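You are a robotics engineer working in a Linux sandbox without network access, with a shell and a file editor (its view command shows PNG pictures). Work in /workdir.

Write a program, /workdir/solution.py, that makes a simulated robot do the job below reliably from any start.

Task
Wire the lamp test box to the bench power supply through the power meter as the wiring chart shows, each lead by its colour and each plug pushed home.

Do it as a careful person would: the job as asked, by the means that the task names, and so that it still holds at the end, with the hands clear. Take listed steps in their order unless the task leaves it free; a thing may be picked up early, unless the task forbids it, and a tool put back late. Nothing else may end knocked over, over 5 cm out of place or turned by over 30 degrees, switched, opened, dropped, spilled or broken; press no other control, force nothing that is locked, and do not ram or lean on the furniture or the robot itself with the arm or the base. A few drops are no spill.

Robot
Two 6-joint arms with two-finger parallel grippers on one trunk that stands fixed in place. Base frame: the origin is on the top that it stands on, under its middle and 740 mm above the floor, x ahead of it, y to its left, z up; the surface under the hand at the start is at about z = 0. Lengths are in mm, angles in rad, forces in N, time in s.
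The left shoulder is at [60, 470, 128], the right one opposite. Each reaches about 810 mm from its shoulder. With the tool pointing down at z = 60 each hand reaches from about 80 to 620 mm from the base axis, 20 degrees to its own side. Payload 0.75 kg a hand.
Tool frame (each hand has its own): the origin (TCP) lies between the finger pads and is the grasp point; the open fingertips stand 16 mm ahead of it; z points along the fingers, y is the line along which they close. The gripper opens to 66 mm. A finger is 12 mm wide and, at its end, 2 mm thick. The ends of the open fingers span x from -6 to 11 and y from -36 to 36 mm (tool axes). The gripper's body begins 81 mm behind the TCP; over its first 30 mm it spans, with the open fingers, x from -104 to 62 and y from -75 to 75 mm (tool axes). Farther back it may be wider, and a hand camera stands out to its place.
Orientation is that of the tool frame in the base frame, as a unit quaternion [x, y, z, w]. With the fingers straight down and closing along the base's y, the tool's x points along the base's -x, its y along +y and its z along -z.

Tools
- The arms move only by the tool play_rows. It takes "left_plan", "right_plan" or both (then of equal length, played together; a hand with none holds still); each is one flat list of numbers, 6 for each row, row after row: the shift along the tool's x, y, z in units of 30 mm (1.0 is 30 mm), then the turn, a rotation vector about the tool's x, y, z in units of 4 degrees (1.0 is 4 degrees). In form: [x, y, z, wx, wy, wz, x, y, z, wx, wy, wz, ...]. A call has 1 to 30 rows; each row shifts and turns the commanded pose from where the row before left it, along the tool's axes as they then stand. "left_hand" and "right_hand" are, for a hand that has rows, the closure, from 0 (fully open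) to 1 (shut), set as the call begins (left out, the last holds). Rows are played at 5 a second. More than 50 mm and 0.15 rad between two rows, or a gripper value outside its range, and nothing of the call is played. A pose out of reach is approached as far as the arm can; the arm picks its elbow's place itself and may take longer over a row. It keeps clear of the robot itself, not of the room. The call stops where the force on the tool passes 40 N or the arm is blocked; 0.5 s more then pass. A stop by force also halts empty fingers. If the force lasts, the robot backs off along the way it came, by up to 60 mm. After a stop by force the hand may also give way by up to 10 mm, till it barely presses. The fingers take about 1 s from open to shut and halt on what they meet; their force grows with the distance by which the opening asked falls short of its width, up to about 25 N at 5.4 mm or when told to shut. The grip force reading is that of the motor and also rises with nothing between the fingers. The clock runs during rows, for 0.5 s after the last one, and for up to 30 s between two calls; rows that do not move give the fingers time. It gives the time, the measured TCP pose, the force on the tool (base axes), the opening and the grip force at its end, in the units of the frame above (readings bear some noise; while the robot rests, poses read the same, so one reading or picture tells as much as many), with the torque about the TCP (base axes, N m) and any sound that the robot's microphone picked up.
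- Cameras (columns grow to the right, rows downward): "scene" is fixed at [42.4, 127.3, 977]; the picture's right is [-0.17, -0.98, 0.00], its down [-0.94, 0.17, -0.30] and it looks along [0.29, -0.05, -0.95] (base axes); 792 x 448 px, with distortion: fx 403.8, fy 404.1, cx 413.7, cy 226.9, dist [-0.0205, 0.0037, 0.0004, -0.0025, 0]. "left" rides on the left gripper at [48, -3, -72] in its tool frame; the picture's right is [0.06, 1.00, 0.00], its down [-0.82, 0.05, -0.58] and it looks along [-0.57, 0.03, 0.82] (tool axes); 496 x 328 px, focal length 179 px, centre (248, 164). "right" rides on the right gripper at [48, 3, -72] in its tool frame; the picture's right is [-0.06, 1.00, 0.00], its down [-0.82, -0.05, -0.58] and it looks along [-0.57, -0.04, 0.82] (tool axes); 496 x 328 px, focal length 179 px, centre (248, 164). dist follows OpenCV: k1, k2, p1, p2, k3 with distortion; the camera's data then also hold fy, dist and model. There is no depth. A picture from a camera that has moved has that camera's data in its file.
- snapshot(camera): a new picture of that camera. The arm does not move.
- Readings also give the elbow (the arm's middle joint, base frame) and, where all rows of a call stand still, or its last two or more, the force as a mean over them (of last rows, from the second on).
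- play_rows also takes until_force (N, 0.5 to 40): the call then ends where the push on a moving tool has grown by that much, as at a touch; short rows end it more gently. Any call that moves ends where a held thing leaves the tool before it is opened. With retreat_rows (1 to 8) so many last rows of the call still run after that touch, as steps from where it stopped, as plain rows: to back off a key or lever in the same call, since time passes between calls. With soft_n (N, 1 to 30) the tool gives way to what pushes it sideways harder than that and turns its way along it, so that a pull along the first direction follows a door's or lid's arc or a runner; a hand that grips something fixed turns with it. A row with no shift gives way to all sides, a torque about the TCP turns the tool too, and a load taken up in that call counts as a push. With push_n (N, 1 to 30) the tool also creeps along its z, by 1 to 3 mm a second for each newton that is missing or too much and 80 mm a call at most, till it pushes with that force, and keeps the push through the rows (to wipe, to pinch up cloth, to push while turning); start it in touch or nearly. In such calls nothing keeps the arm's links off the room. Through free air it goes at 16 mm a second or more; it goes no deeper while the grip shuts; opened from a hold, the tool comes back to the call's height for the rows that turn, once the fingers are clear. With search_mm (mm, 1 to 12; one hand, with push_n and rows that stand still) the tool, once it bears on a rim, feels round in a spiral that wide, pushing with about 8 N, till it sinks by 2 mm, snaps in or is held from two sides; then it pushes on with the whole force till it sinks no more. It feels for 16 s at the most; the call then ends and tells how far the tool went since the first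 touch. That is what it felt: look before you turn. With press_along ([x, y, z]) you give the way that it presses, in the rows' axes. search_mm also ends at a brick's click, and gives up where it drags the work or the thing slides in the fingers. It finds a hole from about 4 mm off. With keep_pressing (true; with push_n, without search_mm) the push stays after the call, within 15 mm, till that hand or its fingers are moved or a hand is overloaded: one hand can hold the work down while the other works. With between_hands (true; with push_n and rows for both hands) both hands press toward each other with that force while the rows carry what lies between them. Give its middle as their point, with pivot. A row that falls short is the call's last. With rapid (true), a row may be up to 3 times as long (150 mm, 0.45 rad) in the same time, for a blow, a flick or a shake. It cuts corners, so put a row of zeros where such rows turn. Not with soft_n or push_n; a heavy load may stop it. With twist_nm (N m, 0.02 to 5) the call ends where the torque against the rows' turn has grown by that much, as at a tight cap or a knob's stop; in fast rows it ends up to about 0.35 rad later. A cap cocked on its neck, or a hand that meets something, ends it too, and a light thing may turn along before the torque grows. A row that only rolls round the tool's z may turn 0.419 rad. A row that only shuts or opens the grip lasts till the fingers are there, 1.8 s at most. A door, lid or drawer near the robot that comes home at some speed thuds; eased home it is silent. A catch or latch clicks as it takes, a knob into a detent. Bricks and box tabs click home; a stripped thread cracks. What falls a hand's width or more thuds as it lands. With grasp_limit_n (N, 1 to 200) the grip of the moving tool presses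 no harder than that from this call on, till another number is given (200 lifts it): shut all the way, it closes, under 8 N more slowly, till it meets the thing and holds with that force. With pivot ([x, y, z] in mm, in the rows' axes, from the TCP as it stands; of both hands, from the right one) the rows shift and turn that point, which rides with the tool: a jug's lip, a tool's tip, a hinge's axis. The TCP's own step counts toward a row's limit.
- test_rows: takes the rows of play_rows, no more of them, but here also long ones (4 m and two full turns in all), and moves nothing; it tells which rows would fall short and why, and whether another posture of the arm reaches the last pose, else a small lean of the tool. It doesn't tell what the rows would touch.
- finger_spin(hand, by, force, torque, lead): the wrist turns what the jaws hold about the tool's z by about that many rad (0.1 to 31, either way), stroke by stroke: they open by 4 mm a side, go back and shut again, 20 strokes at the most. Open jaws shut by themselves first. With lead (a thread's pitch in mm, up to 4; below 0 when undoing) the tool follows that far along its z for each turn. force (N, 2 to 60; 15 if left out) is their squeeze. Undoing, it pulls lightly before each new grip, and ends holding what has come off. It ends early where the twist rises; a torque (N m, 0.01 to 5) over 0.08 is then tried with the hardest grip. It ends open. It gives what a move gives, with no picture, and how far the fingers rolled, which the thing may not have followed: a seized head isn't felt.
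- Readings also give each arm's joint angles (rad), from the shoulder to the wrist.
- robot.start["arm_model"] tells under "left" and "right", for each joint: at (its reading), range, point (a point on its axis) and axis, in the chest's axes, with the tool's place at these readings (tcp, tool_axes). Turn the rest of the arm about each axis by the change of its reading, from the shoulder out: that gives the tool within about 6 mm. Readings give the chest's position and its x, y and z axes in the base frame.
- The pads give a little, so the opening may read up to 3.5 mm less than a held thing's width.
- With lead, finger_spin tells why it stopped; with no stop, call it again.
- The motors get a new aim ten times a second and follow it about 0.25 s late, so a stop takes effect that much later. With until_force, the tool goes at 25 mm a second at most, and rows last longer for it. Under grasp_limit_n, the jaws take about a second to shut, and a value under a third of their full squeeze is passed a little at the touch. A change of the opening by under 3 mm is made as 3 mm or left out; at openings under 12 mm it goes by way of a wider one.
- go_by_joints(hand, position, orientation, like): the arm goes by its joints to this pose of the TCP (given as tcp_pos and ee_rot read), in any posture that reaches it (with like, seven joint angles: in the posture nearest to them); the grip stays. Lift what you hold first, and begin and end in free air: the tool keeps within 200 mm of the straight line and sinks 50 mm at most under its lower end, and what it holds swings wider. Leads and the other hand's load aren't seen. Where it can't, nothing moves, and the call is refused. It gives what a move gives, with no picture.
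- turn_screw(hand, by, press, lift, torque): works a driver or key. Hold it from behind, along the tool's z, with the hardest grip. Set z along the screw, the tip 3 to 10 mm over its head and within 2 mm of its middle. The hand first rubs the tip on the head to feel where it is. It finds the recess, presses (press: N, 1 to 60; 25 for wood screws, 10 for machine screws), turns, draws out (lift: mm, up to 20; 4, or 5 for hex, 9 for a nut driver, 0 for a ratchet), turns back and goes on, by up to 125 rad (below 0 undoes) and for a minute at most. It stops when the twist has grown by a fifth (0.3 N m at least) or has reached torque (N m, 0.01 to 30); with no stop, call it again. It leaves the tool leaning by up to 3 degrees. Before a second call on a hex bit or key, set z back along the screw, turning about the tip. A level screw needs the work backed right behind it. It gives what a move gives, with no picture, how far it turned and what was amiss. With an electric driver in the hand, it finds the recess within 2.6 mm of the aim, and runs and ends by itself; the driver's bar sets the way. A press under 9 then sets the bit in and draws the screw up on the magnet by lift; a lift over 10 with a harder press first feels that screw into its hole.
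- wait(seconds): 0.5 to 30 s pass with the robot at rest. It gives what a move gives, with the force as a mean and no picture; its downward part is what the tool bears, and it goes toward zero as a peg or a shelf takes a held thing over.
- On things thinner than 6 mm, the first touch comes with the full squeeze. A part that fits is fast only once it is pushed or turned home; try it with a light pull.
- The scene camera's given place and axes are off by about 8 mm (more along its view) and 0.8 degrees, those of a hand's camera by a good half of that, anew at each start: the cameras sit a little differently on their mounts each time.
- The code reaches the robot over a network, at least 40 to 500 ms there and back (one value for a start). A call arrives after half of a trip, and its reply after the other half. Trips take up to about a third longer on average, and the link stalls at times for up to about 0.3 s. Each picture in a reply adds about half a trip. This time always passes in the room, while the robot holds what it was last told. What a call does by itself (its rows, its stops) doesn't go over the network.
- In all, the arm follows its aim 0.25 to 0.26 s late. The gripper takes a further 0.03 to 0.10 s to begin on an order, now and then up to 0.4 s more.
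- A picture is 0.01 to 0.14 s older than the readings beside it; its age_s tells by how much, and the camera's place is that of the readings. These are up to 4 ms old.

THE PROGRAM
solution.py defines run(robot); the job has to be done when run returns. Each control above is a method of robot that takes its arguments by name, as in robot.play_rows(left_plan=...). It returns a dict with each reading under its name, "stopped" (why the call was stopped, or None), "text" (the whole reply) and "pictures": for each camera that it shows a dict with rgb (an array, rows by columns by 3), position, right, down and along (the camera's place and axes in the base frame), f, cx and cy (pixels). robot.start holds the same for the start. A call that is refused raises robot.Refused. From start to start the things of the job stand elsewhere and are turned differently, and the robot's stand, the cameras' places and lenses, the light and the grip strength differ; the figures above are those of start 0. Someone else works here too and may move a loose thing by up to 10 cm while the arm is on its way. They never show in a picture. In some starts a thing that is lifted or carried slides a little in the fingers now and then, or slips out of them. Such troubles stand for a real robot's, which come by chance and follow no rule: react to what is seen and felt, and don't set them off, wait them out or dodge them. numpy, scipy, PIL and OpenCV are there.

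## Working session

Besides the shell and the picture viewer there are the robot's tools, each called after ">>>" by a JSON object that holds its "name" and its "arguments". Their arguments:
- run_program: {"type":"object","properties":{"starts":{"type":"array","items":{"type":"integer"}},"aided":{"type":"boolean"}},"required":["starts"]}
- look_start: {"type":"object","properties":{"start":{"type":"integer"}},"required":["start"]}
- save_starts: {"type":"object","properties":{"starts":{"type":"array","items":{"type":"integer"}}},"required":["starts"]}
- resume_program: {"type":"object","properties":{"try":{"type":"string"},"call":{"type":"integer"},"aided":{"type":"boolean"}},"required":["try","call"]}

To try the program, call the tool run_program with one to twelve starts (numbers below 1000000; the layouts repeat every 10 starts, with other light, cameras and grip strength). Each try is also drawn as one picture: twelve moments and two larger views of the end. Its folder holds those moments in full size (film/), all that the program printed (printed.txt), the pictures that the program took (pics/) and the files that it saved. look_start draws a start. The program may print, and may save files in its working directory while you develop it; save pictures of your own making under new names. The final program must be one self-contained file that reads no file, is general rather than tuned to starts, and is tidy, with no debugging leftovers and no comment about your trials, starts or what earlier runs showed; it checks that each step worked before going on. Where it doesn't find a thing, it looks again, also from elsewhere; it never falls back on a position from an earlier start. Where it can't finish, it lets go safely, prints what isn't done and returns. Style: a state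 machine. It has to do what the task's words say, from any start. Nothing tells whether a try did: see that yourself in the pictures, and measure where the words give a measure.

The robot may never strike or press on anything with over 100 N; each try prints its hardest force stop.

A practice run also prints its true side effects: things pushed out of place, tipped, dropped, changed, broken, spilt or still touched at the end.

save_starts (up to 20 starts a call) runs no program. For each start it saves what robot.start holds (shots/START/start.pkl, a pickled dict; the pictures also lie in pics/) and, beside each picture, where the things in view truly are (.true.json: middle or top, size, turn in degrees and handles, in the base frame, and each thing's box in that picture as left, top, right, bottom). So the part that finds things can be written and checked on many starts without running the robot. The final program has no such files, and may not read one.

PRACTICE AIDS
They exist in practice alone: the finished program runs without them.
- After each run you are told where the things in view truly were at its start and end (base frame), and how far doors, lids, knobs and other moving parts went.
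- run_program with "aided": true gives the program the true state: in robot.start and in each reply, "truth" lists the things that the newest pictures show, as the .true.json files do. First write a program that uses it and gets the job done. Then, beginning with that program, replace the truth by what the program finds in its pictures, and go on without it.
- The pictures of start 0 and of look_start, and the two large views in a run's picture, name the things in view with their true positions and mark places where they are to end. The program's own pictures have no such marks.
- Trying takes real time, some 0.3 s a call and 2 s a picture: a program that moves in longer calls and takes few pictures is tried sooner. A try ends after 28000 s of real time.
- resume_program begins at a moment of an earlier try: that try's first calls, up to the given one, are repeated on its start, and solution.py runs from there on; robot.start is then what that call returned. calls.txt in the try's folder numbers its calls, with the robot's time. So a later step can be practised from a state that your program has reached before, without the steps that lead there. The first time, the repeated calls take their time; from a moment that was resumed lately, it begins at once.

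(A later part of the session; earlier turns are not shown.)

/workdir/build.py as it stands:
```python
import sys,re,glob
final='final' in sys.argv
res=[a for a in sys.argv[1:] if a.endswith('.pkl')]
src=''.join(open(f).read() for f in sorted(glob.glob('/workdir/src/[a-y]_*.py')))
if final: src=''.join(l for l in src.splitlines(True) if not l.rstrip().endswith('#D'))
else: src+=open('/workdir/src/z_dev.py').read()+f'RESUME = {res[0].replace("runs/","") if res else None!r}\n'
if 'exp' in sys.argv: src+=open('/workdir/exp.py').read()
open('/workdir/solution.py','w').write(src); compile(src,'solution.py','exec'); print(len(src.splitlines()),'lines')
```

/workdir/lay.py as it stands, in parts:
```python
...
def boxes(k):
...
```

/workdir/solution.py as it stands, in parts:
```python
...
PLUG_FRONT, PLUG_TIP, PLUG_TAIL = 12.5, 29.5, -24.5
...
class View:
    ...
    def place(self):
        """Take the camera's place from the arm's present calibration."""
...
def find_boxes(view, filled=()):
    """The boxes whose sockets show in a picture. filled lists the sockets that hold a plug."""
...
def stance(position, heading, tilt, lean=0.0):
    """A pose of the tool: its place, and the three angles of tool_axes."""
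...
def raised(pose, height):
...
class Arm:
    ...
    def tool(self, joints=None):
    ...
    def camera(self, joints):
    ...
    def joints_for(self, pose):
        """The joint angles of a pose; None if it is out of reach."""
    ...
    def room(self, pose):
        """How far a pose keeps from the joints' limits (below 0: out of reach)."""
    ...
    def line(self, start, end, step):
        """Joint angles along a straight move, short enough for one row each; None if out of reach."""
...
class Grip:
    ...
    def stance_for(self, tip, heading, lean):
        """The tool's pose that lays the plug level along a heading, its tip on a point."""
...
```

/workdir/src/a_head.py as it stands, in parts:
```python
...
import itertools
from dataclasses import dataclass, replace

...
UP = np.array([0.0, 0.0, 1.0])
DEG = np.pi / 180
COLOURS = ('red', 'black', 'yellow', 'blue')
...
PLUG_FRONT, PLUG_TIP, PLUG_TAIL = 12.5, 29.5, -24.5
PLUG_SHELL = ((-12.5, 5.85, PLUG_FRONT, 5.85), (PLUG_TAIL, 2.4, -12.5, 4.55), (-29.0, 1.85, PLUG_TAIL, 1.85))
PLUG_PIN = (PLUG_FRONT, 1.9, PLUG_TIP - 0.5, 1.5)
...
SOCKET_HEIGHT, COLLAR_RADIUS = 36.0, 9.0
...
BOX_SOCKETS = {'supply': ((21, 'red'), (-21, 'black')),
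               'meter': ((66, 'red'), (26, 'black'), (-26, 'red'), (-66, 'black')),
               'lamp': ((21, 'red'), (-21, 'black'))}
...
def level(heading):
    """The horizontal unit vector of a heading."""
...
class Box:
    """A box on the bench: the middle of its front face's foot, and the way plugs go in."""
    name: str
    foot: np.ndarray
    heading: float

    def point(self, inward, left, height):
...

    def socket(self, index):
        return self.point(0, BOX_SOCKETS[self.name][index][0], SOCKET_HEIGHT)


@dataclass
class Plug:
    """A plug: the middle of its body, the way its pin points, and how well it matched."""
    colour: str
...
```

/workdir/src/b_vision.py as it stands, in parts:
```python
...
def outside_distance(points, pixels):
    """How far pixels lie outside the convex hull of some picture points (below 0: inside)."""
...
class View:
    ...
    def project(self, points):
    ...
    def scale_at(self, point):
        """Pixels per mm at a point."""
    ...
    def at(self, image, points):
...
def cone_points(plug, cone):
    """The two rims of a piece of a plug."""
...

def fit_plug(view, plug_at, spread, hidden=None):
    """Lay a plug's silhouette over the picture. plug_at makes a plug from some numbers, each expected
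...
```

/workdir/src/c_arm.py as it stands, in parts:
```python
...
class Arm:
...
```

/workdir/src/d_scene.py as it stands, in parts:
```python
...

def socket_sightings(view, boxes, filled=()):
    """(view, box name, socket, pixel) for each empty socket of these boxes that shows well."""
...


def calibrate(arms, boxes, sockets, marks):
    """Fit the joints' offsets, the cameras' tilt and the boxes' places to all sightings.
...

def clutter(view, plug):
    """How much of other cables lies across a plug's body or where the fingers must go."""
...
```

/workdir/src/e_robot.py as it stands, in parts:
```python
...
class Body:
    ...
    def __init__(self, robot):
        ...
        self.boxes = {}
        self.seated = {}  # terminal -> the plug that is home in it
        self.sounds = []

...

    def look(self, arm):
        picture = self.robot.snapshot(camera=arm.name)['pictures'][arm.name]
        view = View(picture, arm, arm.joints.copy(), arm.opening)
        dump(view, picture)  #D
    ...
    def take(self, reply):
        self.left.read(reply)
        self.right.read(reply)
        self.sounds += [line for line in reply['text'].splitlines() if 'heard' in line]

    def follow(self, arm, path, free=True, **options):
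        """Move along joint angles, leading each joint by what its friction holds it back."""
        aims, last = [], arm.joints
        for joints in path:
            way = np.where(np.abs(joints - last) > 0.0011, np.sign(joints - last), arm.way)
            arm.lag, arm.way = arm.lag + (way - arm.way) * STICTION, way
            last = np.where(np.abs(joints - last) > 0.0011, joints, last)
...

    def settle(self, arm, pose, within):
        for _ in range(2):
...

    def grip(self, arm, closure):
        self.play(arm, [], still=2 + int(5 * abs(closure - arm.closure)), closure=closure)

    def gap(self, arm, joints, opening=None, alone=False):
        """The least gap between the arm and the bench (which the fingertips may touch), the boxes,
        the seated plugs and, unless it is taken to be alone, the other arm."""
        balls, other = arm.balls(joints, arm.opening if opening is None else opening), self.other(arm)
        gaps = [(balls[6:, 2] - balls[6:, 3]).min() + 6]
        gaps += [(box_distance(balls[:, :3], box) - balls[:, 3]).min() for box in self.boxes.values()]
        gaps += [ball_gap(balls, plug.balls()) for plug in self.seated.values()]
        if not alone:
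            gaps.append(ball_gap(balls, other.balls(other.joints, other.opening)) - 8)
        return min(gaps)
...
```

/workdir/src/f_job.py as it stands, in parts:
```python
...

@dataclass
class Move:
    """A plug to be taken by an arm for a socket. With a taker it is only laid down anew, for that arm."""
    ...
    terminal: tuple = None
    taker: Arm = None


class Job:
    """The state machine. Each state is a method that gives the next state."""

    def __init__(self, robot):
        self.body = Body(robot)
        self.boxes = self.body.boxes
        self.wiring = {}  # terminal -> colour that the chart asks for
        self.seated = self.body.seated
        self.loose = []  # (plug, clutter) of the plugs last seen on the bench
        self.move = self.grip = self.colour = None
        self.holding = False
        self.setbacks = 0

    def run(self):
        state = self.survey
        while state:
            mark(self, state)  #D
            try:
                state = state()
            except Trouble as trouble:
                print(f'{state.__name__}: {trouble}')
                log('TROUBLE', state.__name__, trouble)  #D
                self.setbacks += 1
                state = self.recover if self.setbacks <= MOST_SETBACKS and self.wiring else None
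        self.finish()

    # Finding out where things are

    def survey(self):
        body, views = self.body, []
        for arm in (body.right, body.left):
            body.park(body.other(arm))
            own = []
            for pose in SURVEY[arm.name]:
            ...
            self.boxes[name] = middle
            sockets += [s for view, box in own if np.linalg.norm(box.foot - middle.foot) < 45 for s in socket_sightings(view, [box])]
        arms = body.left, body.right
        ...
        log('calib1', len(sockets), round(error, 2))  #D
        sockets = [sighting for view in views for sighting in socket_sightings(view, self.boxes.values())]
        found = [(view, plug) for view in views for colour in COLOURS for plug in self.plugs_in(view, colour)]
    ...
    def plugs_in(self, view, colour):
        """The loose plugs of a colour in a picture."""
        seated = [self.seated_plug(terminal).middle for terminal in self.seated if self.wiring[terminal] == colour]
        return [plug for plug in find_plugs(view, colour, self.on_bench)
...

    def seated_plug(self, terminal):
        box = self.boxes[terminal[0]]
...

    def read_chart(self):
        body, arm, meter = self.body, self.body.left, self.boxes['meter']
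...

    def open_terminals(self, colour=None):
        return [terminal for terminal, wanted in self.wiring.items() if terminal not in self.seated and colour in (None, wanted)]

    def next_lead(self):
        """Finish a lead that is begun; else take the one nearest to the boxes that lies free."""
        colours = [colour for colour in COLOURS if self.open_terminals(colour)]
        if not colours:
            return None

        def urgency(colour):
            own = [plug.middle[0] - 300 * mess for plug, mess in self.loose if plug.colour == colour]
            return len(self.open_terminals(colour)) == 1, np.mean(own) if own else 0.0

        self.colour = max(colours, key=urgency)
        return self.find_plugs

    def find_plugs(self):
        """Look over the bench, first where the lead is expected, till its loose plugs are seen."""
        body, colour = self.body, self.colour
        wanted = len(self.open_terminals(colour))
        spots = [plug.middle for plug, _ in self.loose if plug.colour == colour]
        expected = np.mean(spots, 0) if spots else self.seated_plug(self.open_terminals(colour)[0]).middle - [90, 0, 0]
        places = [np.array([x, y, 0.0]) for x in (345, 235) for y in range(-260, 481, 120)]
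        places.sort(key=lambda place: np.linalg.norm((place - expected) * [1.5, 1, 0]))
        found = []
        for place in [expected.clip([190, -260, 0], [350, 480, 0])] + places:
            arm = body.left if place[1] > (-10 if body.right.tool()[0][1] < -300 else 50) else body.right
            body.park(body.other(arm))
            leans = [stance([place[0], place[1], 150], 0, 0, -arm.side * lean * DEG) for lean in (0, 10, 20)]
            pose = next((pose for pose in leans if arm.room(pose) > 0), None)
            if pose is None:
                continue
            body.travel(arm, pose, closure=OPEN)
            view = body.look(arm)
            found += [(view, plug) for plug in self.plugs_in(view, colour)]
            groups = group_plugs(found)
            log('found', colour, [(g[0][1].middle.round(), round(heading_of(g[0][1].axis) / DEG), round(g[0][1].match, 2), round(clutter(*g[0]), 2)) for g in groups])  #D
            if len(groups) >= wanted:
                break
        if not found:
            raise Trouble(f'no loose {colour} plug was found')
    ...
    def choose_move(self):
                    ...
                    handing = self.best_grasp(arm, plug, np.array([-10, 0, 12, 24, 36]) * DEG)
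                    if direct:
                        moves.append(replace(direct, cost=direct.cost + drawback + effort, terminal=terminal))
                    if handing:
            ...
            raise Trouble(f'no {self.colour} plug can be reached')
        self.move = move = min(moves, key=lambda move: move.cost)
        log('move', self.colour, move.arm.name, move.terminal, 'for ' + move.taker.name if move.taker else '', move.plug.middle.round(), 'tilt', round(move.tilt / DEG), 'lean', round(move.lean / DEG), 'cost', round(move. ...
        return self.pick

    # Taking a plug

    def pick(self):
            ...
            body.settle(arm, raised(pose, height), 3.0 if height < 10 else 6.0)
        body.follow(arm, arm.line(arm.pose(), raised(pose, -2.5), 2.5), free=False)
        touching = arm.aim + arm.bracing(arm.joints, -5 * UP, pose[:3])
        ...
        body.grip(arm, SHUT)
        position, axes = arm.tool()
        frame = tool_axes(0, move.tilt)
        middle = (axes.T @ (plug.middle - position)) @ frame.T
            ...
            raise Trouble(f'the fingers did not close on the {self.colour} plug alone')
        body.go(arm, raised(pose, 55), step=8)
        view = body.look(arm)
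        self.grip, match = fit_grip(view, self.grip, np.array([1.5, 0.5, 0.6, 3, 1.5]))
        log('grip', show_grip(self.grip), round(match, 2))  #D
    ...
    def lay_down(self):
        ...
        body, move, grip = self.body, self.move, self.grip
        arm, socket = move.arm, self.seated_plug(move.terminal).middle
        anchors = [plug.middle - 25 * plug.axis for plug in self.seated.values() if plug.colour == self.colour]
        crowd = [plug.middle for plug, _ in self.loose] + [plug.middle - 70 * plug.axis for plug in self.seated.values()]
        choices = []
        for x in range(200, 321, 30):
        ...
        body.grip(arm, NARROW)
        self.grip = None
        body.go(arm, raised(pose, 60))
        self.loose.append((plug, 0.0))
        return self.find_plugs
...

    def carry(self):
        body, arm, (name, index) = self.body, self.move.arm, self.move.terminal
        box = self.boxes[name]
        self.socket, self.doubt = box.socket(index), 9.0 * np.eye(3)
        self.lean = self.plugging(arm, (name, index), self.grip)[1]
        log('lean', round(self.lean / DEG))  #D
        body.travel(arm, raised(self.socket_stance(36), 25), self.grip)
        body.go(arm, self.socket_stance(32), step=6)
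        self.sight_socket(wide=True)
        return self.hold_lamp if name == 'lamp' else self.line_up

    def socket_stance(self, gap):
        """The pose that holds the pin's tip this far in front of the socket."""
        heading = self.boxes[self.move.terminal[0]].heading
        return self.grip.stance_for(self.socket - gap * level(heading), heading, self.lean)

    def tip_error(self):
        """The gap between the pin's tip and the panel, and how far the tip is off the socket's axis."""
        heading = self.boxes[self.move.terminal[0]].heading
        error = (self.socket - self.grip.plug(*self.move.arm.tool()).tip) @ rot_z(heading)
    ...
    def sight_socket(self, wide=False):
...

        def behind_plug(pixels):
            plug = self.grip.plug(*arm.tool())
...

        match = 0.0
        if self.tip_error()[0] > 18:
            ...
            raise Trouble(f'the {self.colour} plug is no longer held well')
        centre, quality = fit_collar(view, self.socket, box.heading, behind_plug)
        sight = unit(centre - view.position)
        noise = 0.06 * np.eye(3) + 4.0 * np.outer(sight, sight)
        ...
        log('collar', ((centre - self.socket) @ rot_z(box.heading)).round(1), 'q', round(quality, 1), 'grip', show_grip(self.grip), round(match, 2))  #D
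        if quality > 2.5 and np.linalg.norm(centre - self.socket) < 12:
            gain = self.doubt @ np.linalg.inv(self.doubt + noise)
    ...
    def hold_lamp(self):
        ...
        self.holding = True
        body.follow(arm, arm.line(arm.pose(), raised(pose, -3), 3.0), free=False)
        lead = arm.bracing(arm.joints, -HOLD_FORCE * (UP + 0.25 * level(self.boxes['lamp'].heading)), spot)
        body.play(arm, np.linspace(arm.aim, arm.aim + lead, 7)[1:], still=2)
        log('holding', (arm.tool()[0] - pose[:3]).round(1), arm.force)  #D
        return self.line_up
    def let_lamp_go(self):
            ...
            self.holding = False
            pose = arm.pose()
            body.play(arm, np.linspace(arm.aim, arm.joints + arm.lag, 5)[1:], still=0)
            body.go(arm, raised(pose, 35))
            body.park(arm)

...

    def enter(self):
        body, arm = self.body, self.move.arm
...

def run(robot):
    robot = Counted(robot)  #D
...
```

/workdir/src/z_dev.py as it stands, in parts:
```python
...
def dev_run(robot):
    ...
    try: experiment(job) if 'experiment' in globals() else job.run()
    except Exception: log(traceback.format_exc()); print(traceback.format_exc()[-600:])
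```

```bash
cd /workdir && cp -r src tmp/src_ctx3 && python - <<'E'
import re
def sub(f,a,b,cnt=1):
    s=open(f).read(); assert s.count(a)>=1,(f,a); open(f,'w').write(s.replace(a,b) if cnt==0 else s.replace(a,b,cnt))
A,B,C,D,Ee,F=['src/'+n for n in ('a_head.py','b_vision.py','c_arm.py','d_scene.py','e_robot.py','f_job.py')]
sub(A,'from dataclasses import dataclass, replace','from dataclasses import dataclass, field, replace')
sub(A,'''    """A box on the bench: the middle of its front face's foot, and the way plugs go in."""
    name: str
    foot: np.ndarray
    heading: float
''','''    """A box on the bench: the middle of its front face's foot, the way plugs go in, and the colour
    of the plug that is home in each of its sockets."""
    name: str
    foot: np.ndarray
    heading: float
    filled: dict = field(default_factory=dict)
''')
sub(A,'''        return self.point(0, BOX_SOCKETS[self.name][index][0], SOCKET_HEIGHT)
''','''        return self.point(0, BOX_SOCKETS[self.name][index][0], SOCKET_HEIGHT)

    def plug(self, index):
        """A plug that is home in a socket."""
        return Plug(self.filled.get(index), self.socket(index) - PLUG_FRONT * level(self.heading), level(self.heading))
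''')
sub(B,'''def fit_plug(view, plug_at''','''def covered_by(view, plug, margin=2.5):
    """A function that tells which pixels a plug covers."""
    outlines = [view.project(cone_points(plug, part)) for part in (*PLUG_SHELL, PLUG_PIN)]
    return lambda pixels: np.min([outside_distance(outline, pixels) for outline in outlines], 0) < margin


def fit_plug(view, plug_at''')
s=open(D).read()
i,j=s.index('def socket_sightings'),s.index('def calibrate')
s=s[:i]+'''def socket_sightings(view, box):
    """(view, box name, socket, pixel) for each socket of a box that shows well."""
    sightings = []
    for index, (_, colour) in enumerate(BOX_SOCKETS[box.name]):
        filled, centre = index in box.filled, box.socket(index)
        if view.scale_at(centre) > 0.5:
            hidden = covered_by(view, box.plug(index), 1.0) if filled else None
            centre, quality = fit_collar(view, centre, box.heading, hidden)
            if quality > (2.5 if filled else 3.0) and collar_score(view, centre, box.heading, colour, filled) > 0.5:
                sightings.append((view, box.name, index, view.project(centre)))
    return sightings


def fit_box(view, guess):
    """The box laid over its sockets in a picture, or None if too few of them show near the guess."""
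    box = guess
    for _ in range(2):
        sightings = socket_sightings(view, box)
        if len(sightings) <= len(BOX_SOCKETS[box.name]) / 2:
            return None

        def box_at(values):
            return replace(guess, foot=guess.foot + [values[0], values[1], 0], heading=guess.heading + values[2] * DEG)

        def misfit(values):
            errors = [view.project(box_at(values).socket(index)) - pixel for _, _, index, pixel in sightings]
            return np.concatenate(errors + [values / [40, 40, 15]])

        values = solve(misfit, np.zeros(3), np.full(3, 0.02), 8)
        box = box_at(values)
    log('fit_box', box.name, len(sightings), values.round(1), np.abs(misfit(values)).max().round(1))  #D
    return box if np.abs(misfit(values)).max() < 2.5 else None


'''+s[j:]
i,j=s.index('def clutter'),s.index('@dataclass\nclass Grip')
s=s[:i]+'''def cable_share(view, plug, along, across, colours):
    """The share of some spots around a lying plug that show a lead of these colours."""
    spots = plug.middle + np.array(along)[:, None, None] * plug.axis + np.outer(across, np.cross(UP, plug.axis))
    return float((np.nan_to_num([view.at(view.share[colour], spots) for colour in colours]).max(0) > 0.6).mean())


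def pin_covered(view, plug):
    """Whether another lead lies or hangs where the pin would hook it on the way up."""
    others = [colour for colour in COLOURS if colour != plug.colour]
    return cable_share(view, plug, range(8, 56), (-9, -7, 7, 9), others) > 0.03


def clutter(view, plug):
    """How much of other cables lies across a plug or where the fingers must go."""
    others = [colour for colour in COLOURS if colour != plug.colour]
    beside = cable_share(view, plug, range(-15, 8), (-14, -12, -10, 10, 12, 14), COLOURS)
    return beside + cable_share(view, plug, range(-15, 8), (-3, 0, 3), others) + 0.08 * pin_covered(view, plug)


'''+s[j:]
open(D,'w').write(s)
sub(Ee,'''        self.seated = {}  # terminal -> the plug that is home in it
''','')
sub(Ee,'''    def look(self, arm):
        picture = self.robot.snapshot(camera=arm.name)['pictures'][arm.name]
''','''    def seated(self):
        """The plugs that are home, by their terminals."""
        return {(box.name, index): box.plug(index) for box in self.boxes.values() for index in box.filled}

    def look(self, arm):
        reply = self.robot.snapshot(camera=arm.name)
        self.listen(reply)
        picture = reply['pictures'][arm.name]
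''')
sub(Ee,'''        self.right.read(reply)
        self.sounds += [line for line in reply['text'].splitlines() if 'heard' in line]
''','''        self.right.read(reply)
        self.listen(reply)

    def listen(self, reply):
        self.sounds += [line for line in reply['text'].splitlines() if 'heard' in line]

    def heard(self, sound):
        return any(sound in line for line in self.sounds)
''')
sub(Ee,'''for plug in self.seated.values()]''','''for plug in self.seated().values()]''')
sub(Ee,'''    def grip(self, arm, closure):
        self.play(arm, [], still=2 + int(5 * abs(closure - arm.closure)), closure=closure)
''','''    def grip(self, arm, closure):
        return self.play(arm, [], still=2 + int(5 * abs(closure - arm.closure)), closure=closure)

    def lean_on(self, arm, joints, force, point, rows=1, **options):
        """Aim at joint angles with the lead that puts a force on a point."""
        aim = joints + arm.lag + arm.bracing(joints, force, point)
        return self.play(arm, np.linspace(arm.aim, aim, rows + 1)[1:], **options)

    def relax(self, arm, rows=4):
        """Take the push off an arm without moving it."""
        self.play(arm, np.linspace(arm.aim, arm.joints + arm.lag / 2, rows + 1)[1:], still=0)
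''')
E
sed -n 1,5p src/f_job.py
```

```text
# --------------------------------------------------------------------------------------- job

TERMINALS = [(name, index) for name, sockets in BOX_SOCKETS.items() for index in range(len(sockets))]
OPEN, NARROW, SHUT = 0.0, 0.62, 1.0  # closures: for looking, for straddling a plug, for holding
```

```bash
cd /workdir && python - <<'E'
s=open('src/f_job.py').read()
def cut(a,b):
    i=s.index(a); j=s.index(b,i); return s[i:j]
def rep(a,b):
    global s
    assert a in s,a; s=s.replace(a,b)
rep('''OPEN, NARROW, SHUT = 0.0, 0.62, 1.0  # closures: for looking, for straddling a plug, for holding
''','''OPEN, NARROW, SNUG, SHUT = 0.0, 0.65, 0.77, 1.0  # closures: to look, to straddle a plug, to touch down, to hold
LAMP_TOP, HOLD_FORCE = 88.0, 26.0
PIN_LENGTH = PLUG_TIP - PLUG_FRONT
SETBACKS_PER_LEAD, SETBACKS_IN_ALL = 6, 30
''')
rep(cut('    def __init__(self, robot):','    # Finding out where'),'''    def __init__(self, robot):
        self.body = Body(robot)
        self.boxes = self.body.boxes
        self.wiring = {}  # terminal -> colour that the chart asks for
        self.loose = []  # (plug, clutter) of the plugs last seen on the bench
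        self.colour = self.move = self.grip = None
        self.socket = self.doubt = self.lean = None  # the socket aimed at, its covariance, the hand's lean there
        self.misses = 0
        self.holding = self.laying = False
        self.failed = []  # the moves that went wrong
        self.setbacks = dict.fromkeys((None, *COLOURS), 0)

    def run(self):
        state = self.survey
        while state:
            mark(self, state)  #D
            try:
                state = state()
            except (Trouble, self.body.robot.Refused) as trouble:
                print(f'{state.__name__}: {trouble}')
                log('TROUBLE', state.__name__, trouble)  #D
                self.setbacks[self.colour] += 1
                state = self.recover if sum(self.setbacks.values()) < SETBACKS_IN_ALL else None
        missing = self.open_terminals() if self.wiring else TERMINALS
        print(f'not done: no plug is home in {missing}' if missing else 'all eight plugs are home')

''')
rep('socket_sightings(view, [box])]','socket_sightings(view, box)]')
rep('sockets = [sighting for view in views for sighting in socket_sightings(view, self.boxes.values())]','sockets = [sighting for view in views for box in self.boxes.values() for sighting in socket_sightings(view, box)]')
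rep("seated = [self.seated_plug(terminal).middle for terminal in self.seated if self.wiring[terminal] == colour]","seated = [plug.middle for plug in self.body.seated().values() if plug.colour == colour]")
rep(cut('    def seated_plug','    def read_chart'),'')
rep(cut('    def open_terminals','    def find_plugs'),'''    def open_terminals(self, colour=None):
        return [(name, index) for (name, index), wanted in self.wiring.items()
                if index not in self.boxes[name].filled and colour in (None, wanted)]

    def next_lead(self):
        """Finish a lead that is begun; else take the one nearest to the boxes that lies free."""
        self.colour = self.move = self.socket = None
        if not self.wiring:
            return self.survey if self.setbacks[None] < 3 else self.clear_hands
        colours = [colour for colour in COLOURS if self.open_terminals(colour) and self.setbacks[colour] < SETBACKS_PER_LEAD]
        if not colours:
            return self.check_work if self.setbacks[None] < 5 else self.clear_hands

        def urgency(colour):
            own = [plug.middle[0] - 300 * mess for plug, mess in self.loose if plug.colour == colour]
            return -(self.setbacks[colour] // 4), len(self.open_terminals(colour)) == 1, np.mean(own) if own else 0.0

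        self.colour = max(colours, key=urgency)
        return self.find_plugs

    def look_from(self, arm, place, heading, tilt):
        """A picture with open fingers from a place, the hand leaning as far as it must; None if out of reach."""
        body = self.body
        body.park(body.other(arm))
        for lean in (0, 10, 20, 30):
            pose = stance(place, heading, tilt * DEG, -arm.side * lean * DEG)
            if arm.room(pose) > 0 and body.gap(arm, arm.joints_for(pose), 66) > 5:
                body.travel(arm, pose, closure=OPEN)
                return body.look(arm)
        return None

    def find_box(self, box, arm):
        """Look at a box's sockets, from farther and farther off till they are found, and note its place."""
        for back, left, height in ((85, 0, 128), (130, 0, 150), (130, 60, 150), (130, -60, 150), (190, 0, 160), (60, 0, 170)):
            view = self.look_from(arm, box.point(-back, left, height), box.heading, 25)
            if view is None:
                continue
            others = [replace(found, filled=box.filled) for found in find_boxes(view, self.body.seated()) if found.name == box.name]
            found = next(filter(None, (fit_box(view, guess) for guess in [box] + others)), None)
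            if found:
                box.foot, box.heading = found.foot, found.heading
                return
        raise Trouble(f'the {box.name} was not found')

''')
rep('''        expected = np.mean(spots, 0) if spots else self.seated_plug(self.open_terminals(colour)[0]).middle - [90, 0, 0]
''','''        name, index = self.open_terminals(colour)[0]
        expected = np.mean(spots, 0) if spots else self.boxes[name].socket(index) - [100, 0, 0]
''')
rep(cut('            body.park(body.other(arm))\n            leans','            found += [(view'),'''            view = self.look_from(arm, [place[0], place[1], 150], 0, 0)
            if view is None:
                continue
''')
rep('''                    if direct:
                        moves''','''                    if direct:
                        moves''')
rep('''        self.move = move = min(moves, key=lambda move: move.cost)
''','''        self.move = move = min(moves, key=lambda move: move.cost + 4 * sum(move.repeats(other) for other in self.failed))
''')
rep('''        return self.pick

    # Taking''','''        return self.pick if move.taker else self.check_box

    def check_box(self):
        """The box may have been moved since it was last seen."""
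        box = self.boxes[self.move.terminal[0]]
        before = box.foot
        self.find_box(box, self.move.arm)
        return self.pick if np.linalg.norm(box.foot - before) < 15 else self.find_plugs

    # Taking''')
rep('''    taker: Arm = None

''','''    taker: Arm = None

    def repeats(self, other):
        alike = self.arm is other.arm and self.taker is other.taker
        return alike and np.linalg.norm(self.plug.middle - other.plug.middle) < 12

''')
rep(cut('        body.follow(arm, arm.line(arm.pose(), raised(pose, -2.5)','        position, axes = arm.tool()\n        frame'),'''        hooked = pin_covered(view, plug)
        body.go(arm, raised(pose, 6 * abs(np.sin(move.lean)) - 1.5), step=2.5, free=False)
        body.relax(arm, 1)
        body.grip(arm, SNUG)
        body.lean_on(arm, arm.joints_for(raised(pose, -2.0)), -2 * UP, pose[:3], 2)
        log('touch err', (arm.tool()[0] - pose[:3]).round(1))  #D
        if body.grip(arm, SHUT):
            body.grip(arm, SHUT)
''')
rep('''        body.go(arm, raised(pose, 55), step=8)
        view = body.look(arm)
''','''        if hooked:
            backed = pose + np.r_[8 * UP - 32 * plug.axis, 0, 0, 0]
            dipped = backed + [0, 0, 55, 0, -20 * DEG, 0]
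            if all(arm.room(via) > 0 and body.gap(arm, arm.joints_for(via)) > 2 for via in (backed, dipped)):
                log('NOTE backs out')  #D
                body.go(arm, backed, step=8)
                body.go(arm, dipped, step=10)
        if arm.tool()[0][2] < 50:
            body.go(arm, raised(pose, 55), step=8)
        view = body.look(arm)
''')
rep('''        arm, socket = move.arm, self.seated_plug(move.terminal).middle
        anchors = [plug.middle - 25 * plug.axis for plug in self.seated.values() if plug.colour == self.colour]
        crowd = [plug.middle for plug, _ in self.loose] + [plug.middle - 70 * plug.axis for plug in self.seated.values()]
''','''        arm, socket, seated = move.arm, self.boxes[move.terminal[0]].socket(move.terminal[1]), body.seated().values()
        self.laying = True
        anchors = [plug.middle - 25 * plug.axis for plug in seated if plug.colour == self.colour]
        crowd = [plug.middle for plug, _ in self.loose] + [plug.middle - back * plug.axis for plug in seated for back in (60, 120)]
''')
rep('''        self.grip = None
        body.go(arm, raised(pose, 60))
''','''        self.grip, self.laying = None, False
        body.go(arm, raised(pose, 60))
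''')
rep(cut('    def carry','    def tip_error'),'''    def carry(self):
        body, arm, (name, index) = self.body, self.move.arm, self.move.terminal
        self.socket, self.misses = self.boxes[name].socket(index), 0
        self.lean = self.plugging(arm, (name, index), self.grip)[1]
        log('lean', round(self.lean / DEG))  #D
        body.travel(arm, raised(self.socket_stance(36), 35), self.grip)
        body.go(arm, self.socket_stance(32), step=7)
        self.doubt = 9.0 * np.eye(3)
        self.sight_socket(wide=True)
        return self.hold_lamp if name == 'lamp' else self.line_up

    def socket_stance(self, gap):
        """The pose that holds the pin's tip this far in front of the socket. The last stretch slopes
        like the camera's line of sight, so that a wrong guess of the panel's distance does no harm."""
        heading = self.boxes[self.move.terminal[0]].heading
        above = np.interp(gap, (-9, -2, 5), (0, -0.6, 1.5))
        return self.grip.stance_for(self.socket - gap * level(heading) + above * UP, heading, self.lean)

''')
rep(cut('        def behind_plug','        match = 0.0'),'')
rep('''        centre, quality = fit_collar(view, self.socket, box.heading, behind_plug)
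''','''        centre, quality = fit_collar(view, self.socket, box.heading, covered_by(view, self.grip.plug(*arm.tool())))
''')
rep('''        if quality > 2.5 and''','''        if quality > 2.2 and''')
rep('''        lead = arm.bracing(arm.joints, -HOLD_FORCE * (UP + 0.25 * level(self.boxes['lamp'].heading)), spot)
        body.play(arm, np.linspace(arm.aim, arm.aim + lead, 7)[1:], still=2)
''','''        force = -HOLD_FORCE * (UP + 0.3 * level(self.boxes['lamp'].heading))
        body.lean_on(arm, arm.aim - arm.lag, force, spot, 6, still=2)
''')
rep("body.follow(arm, arm.line(arm.pose(), raised(pose, -3), 3.0), free=False)","body.go(arm, raised(pose, -3), step=3.0, free=False)")
rep('''            pose = arm.pose()
            body.play(arm, np.linspace(arm.aim, arm.joints + arm.lag, 5)[1:], still=0)
            body.go(arm, raised(pose, 35))
''','''            body.relax(arm)
            body.rise(arm, 35)
''')
rep(cut('    def enter','def run(robot)'),'''    def press(self, force, depth):
        """Push the pin along the socket's axis, toward a depth."""
        arm, inward = self.move.arm, level(self.boxes[self.move.terminal[0]].heading)
        joints = arm.joints_for(self.socket_stance(-depth))
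        self.body.lean_on(arm, joints, force * inward, self.socket + depth * inward, 5, still=2)

    def enter(self):
        """Slip the pin in as far as it goes freely. If it stops on the panel, that tells where the panel is."""
        body, arm = self.body, self.move.arm
        body.sounds.clear()
        body.follow(arm, [arm.joints_for(self.socket_stance(gap)) for gap in (0.5, -2, -4.5)], free=False)
        first = self.tip_error()[0]  #D
        self.press(8, 10)
        gap = self.tip_error()[0]
        log('entered', f'{first:.1f}>{gap:.1f}', round(self.tip_error()[1], 1))  #D
        if gap < -6:
            return self.push_home
        body.relax(arm)
        if _dev['truth']: self.sight_socket()  #D
        sight = self.socket - arm.camera(arm.joints)[0]
        self.socket = self.socket - np.clip(gap, -2.5, 4) * sight / (sight @ level(self.boxes[self.move.terminal[0]].heading))
        self.misses += 1
        if self.misses > 2:
            raise Trouble('the pin does not find the hole')
        body.go(arm, self.socket_stance(32), step=6.0)
        self.sight_socket(wide=True)
        return self.line_up

    def push_home(self):
        name, index = self.move.terminal
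        for force in (16, 21, 26, 31):
            self.press(force, PIN_LENGTH)
            log('pushed', force, np.round(self.tip_error(), 1), self.body.sounds)  #D
            if self.body.heard('snap'):
                self.boxes[name].filled[index] = self.colour
                return self.release
            if self.tip_error()[0] < -PIN_LENGTH - 8:
                break
        raise Trouble('the plug does not go home')

    def release(self):
        body, arm = self.body, self.move.arm
        body.relax(arm)
        self.grip = None
        body.grip(arm, 0.7)
        pose = arm.pose()
        pose[:3] -= 40 * arm.tool()[1][:, 2]
        body.go(arm, pose, step=8)
        self.let_lamp_go()
        return self.next_lead

    # Setbacks and the end

    def recover(self):
        """Back away from what went wrong, and lay down the plug if it is still in the hand."""
        body, move = self.body, self.move
        if move:
            arm = move.arm
            self.failed.append(move)
            body.relax(arm)
            if self.grip and 8 < arm.opening < 14 and not self.laying:
                self.laying = True
                if self.socket is not None and self.tip_error()[0] < 25:
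                    body.go(arm, self.socket_stance(32), step=6.0)
                self.let_lamp_go()
                self.move = replace(move, taker=move.taker or arm)
                return self.lay_down
            self.grip, self.laying = None, False
            body.grip(arm, NARROW)
            self.let_lamp_go()
        for arm in (body.left, body.right):
            body.rise(arm, 90 - arm.tool()[0][2])
        return self.next_lead

    def check_work(self):
        body = self.body
        for box in self.boxes.values():
            arm = body.right if box.name == 'lamp' else body.left
            self.look_from(arm, box.point(-85, 0, 128), box.heading, 25)
            self.look_from(arm, box.point(-45, 0, 155), box.heading, 0)
        return self.clear_hands

    def clear_hands(self):
        for arm in (self.body.left, self.body.right):
            self.body.park(arm)
        return None


''')
open('src/f_job.py','w').write(s)
s=open('src/e_robot.py').read()
rep('''    def settle(self''','''    def rise(self, arm, height):
        """Lift the hand: straight up if the arm can, else from the shoulder."""
        if height > 2:
            pose = arm.pose()
            self.follow(arm, arm.line(pose, raised(pose, height), 12.0) or [arm.joints - [0, height / 400, 0, 0, 0, 0]])

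    def settle(self''')
open('src/e_robot.py','w').write(s)
s=open('src/z_dev.py').read()
rep("print(traceback.format_exc()[-600:])","print(traceback.format_exc()[-300:])")
open('src/z_dev.py','w').write(s)
E
grep -n "self.seated\|seated_plug" src/*.py; python build.py && python -m pyflakes solution.py 2>/dev/null | head; cat fake.py | head -30
```

```text
src/e_robot.py:121:        gaps += [ball_gap(balls, plug.balls()) for plug in self.seated().values()]
1650 lines
# kinematics-only robot, to check the survey's moves offline
import solution as S, pickle, numpy as np
from solution import *
import os; os.chdir('/workdir/tmp')
for s in range(10):
    st=pickle.load(open(f'/workdir/shots/{s}/start.pkl','rb'))
    class R: start=st
    b=Body(R)
    def play(arm,aims,**k): arm.aim=aims[-1]; arm.joints=aims[-1]-arm.lag; N.append(len(aims))
    b.play=play; N=[]
    for arm in (b.right,b.left):
        b.park(b.other(arm))
        for p in SURVEY[arm.name]:
            if s==0: print(arm.name,p,round(arm.room(in_degrees(p)),2))
            b.travel(arm,in_degrees(p))
    print(s,b.left.name,st['left_tcp_pos'],st['right_tcp_pos'],N)
```

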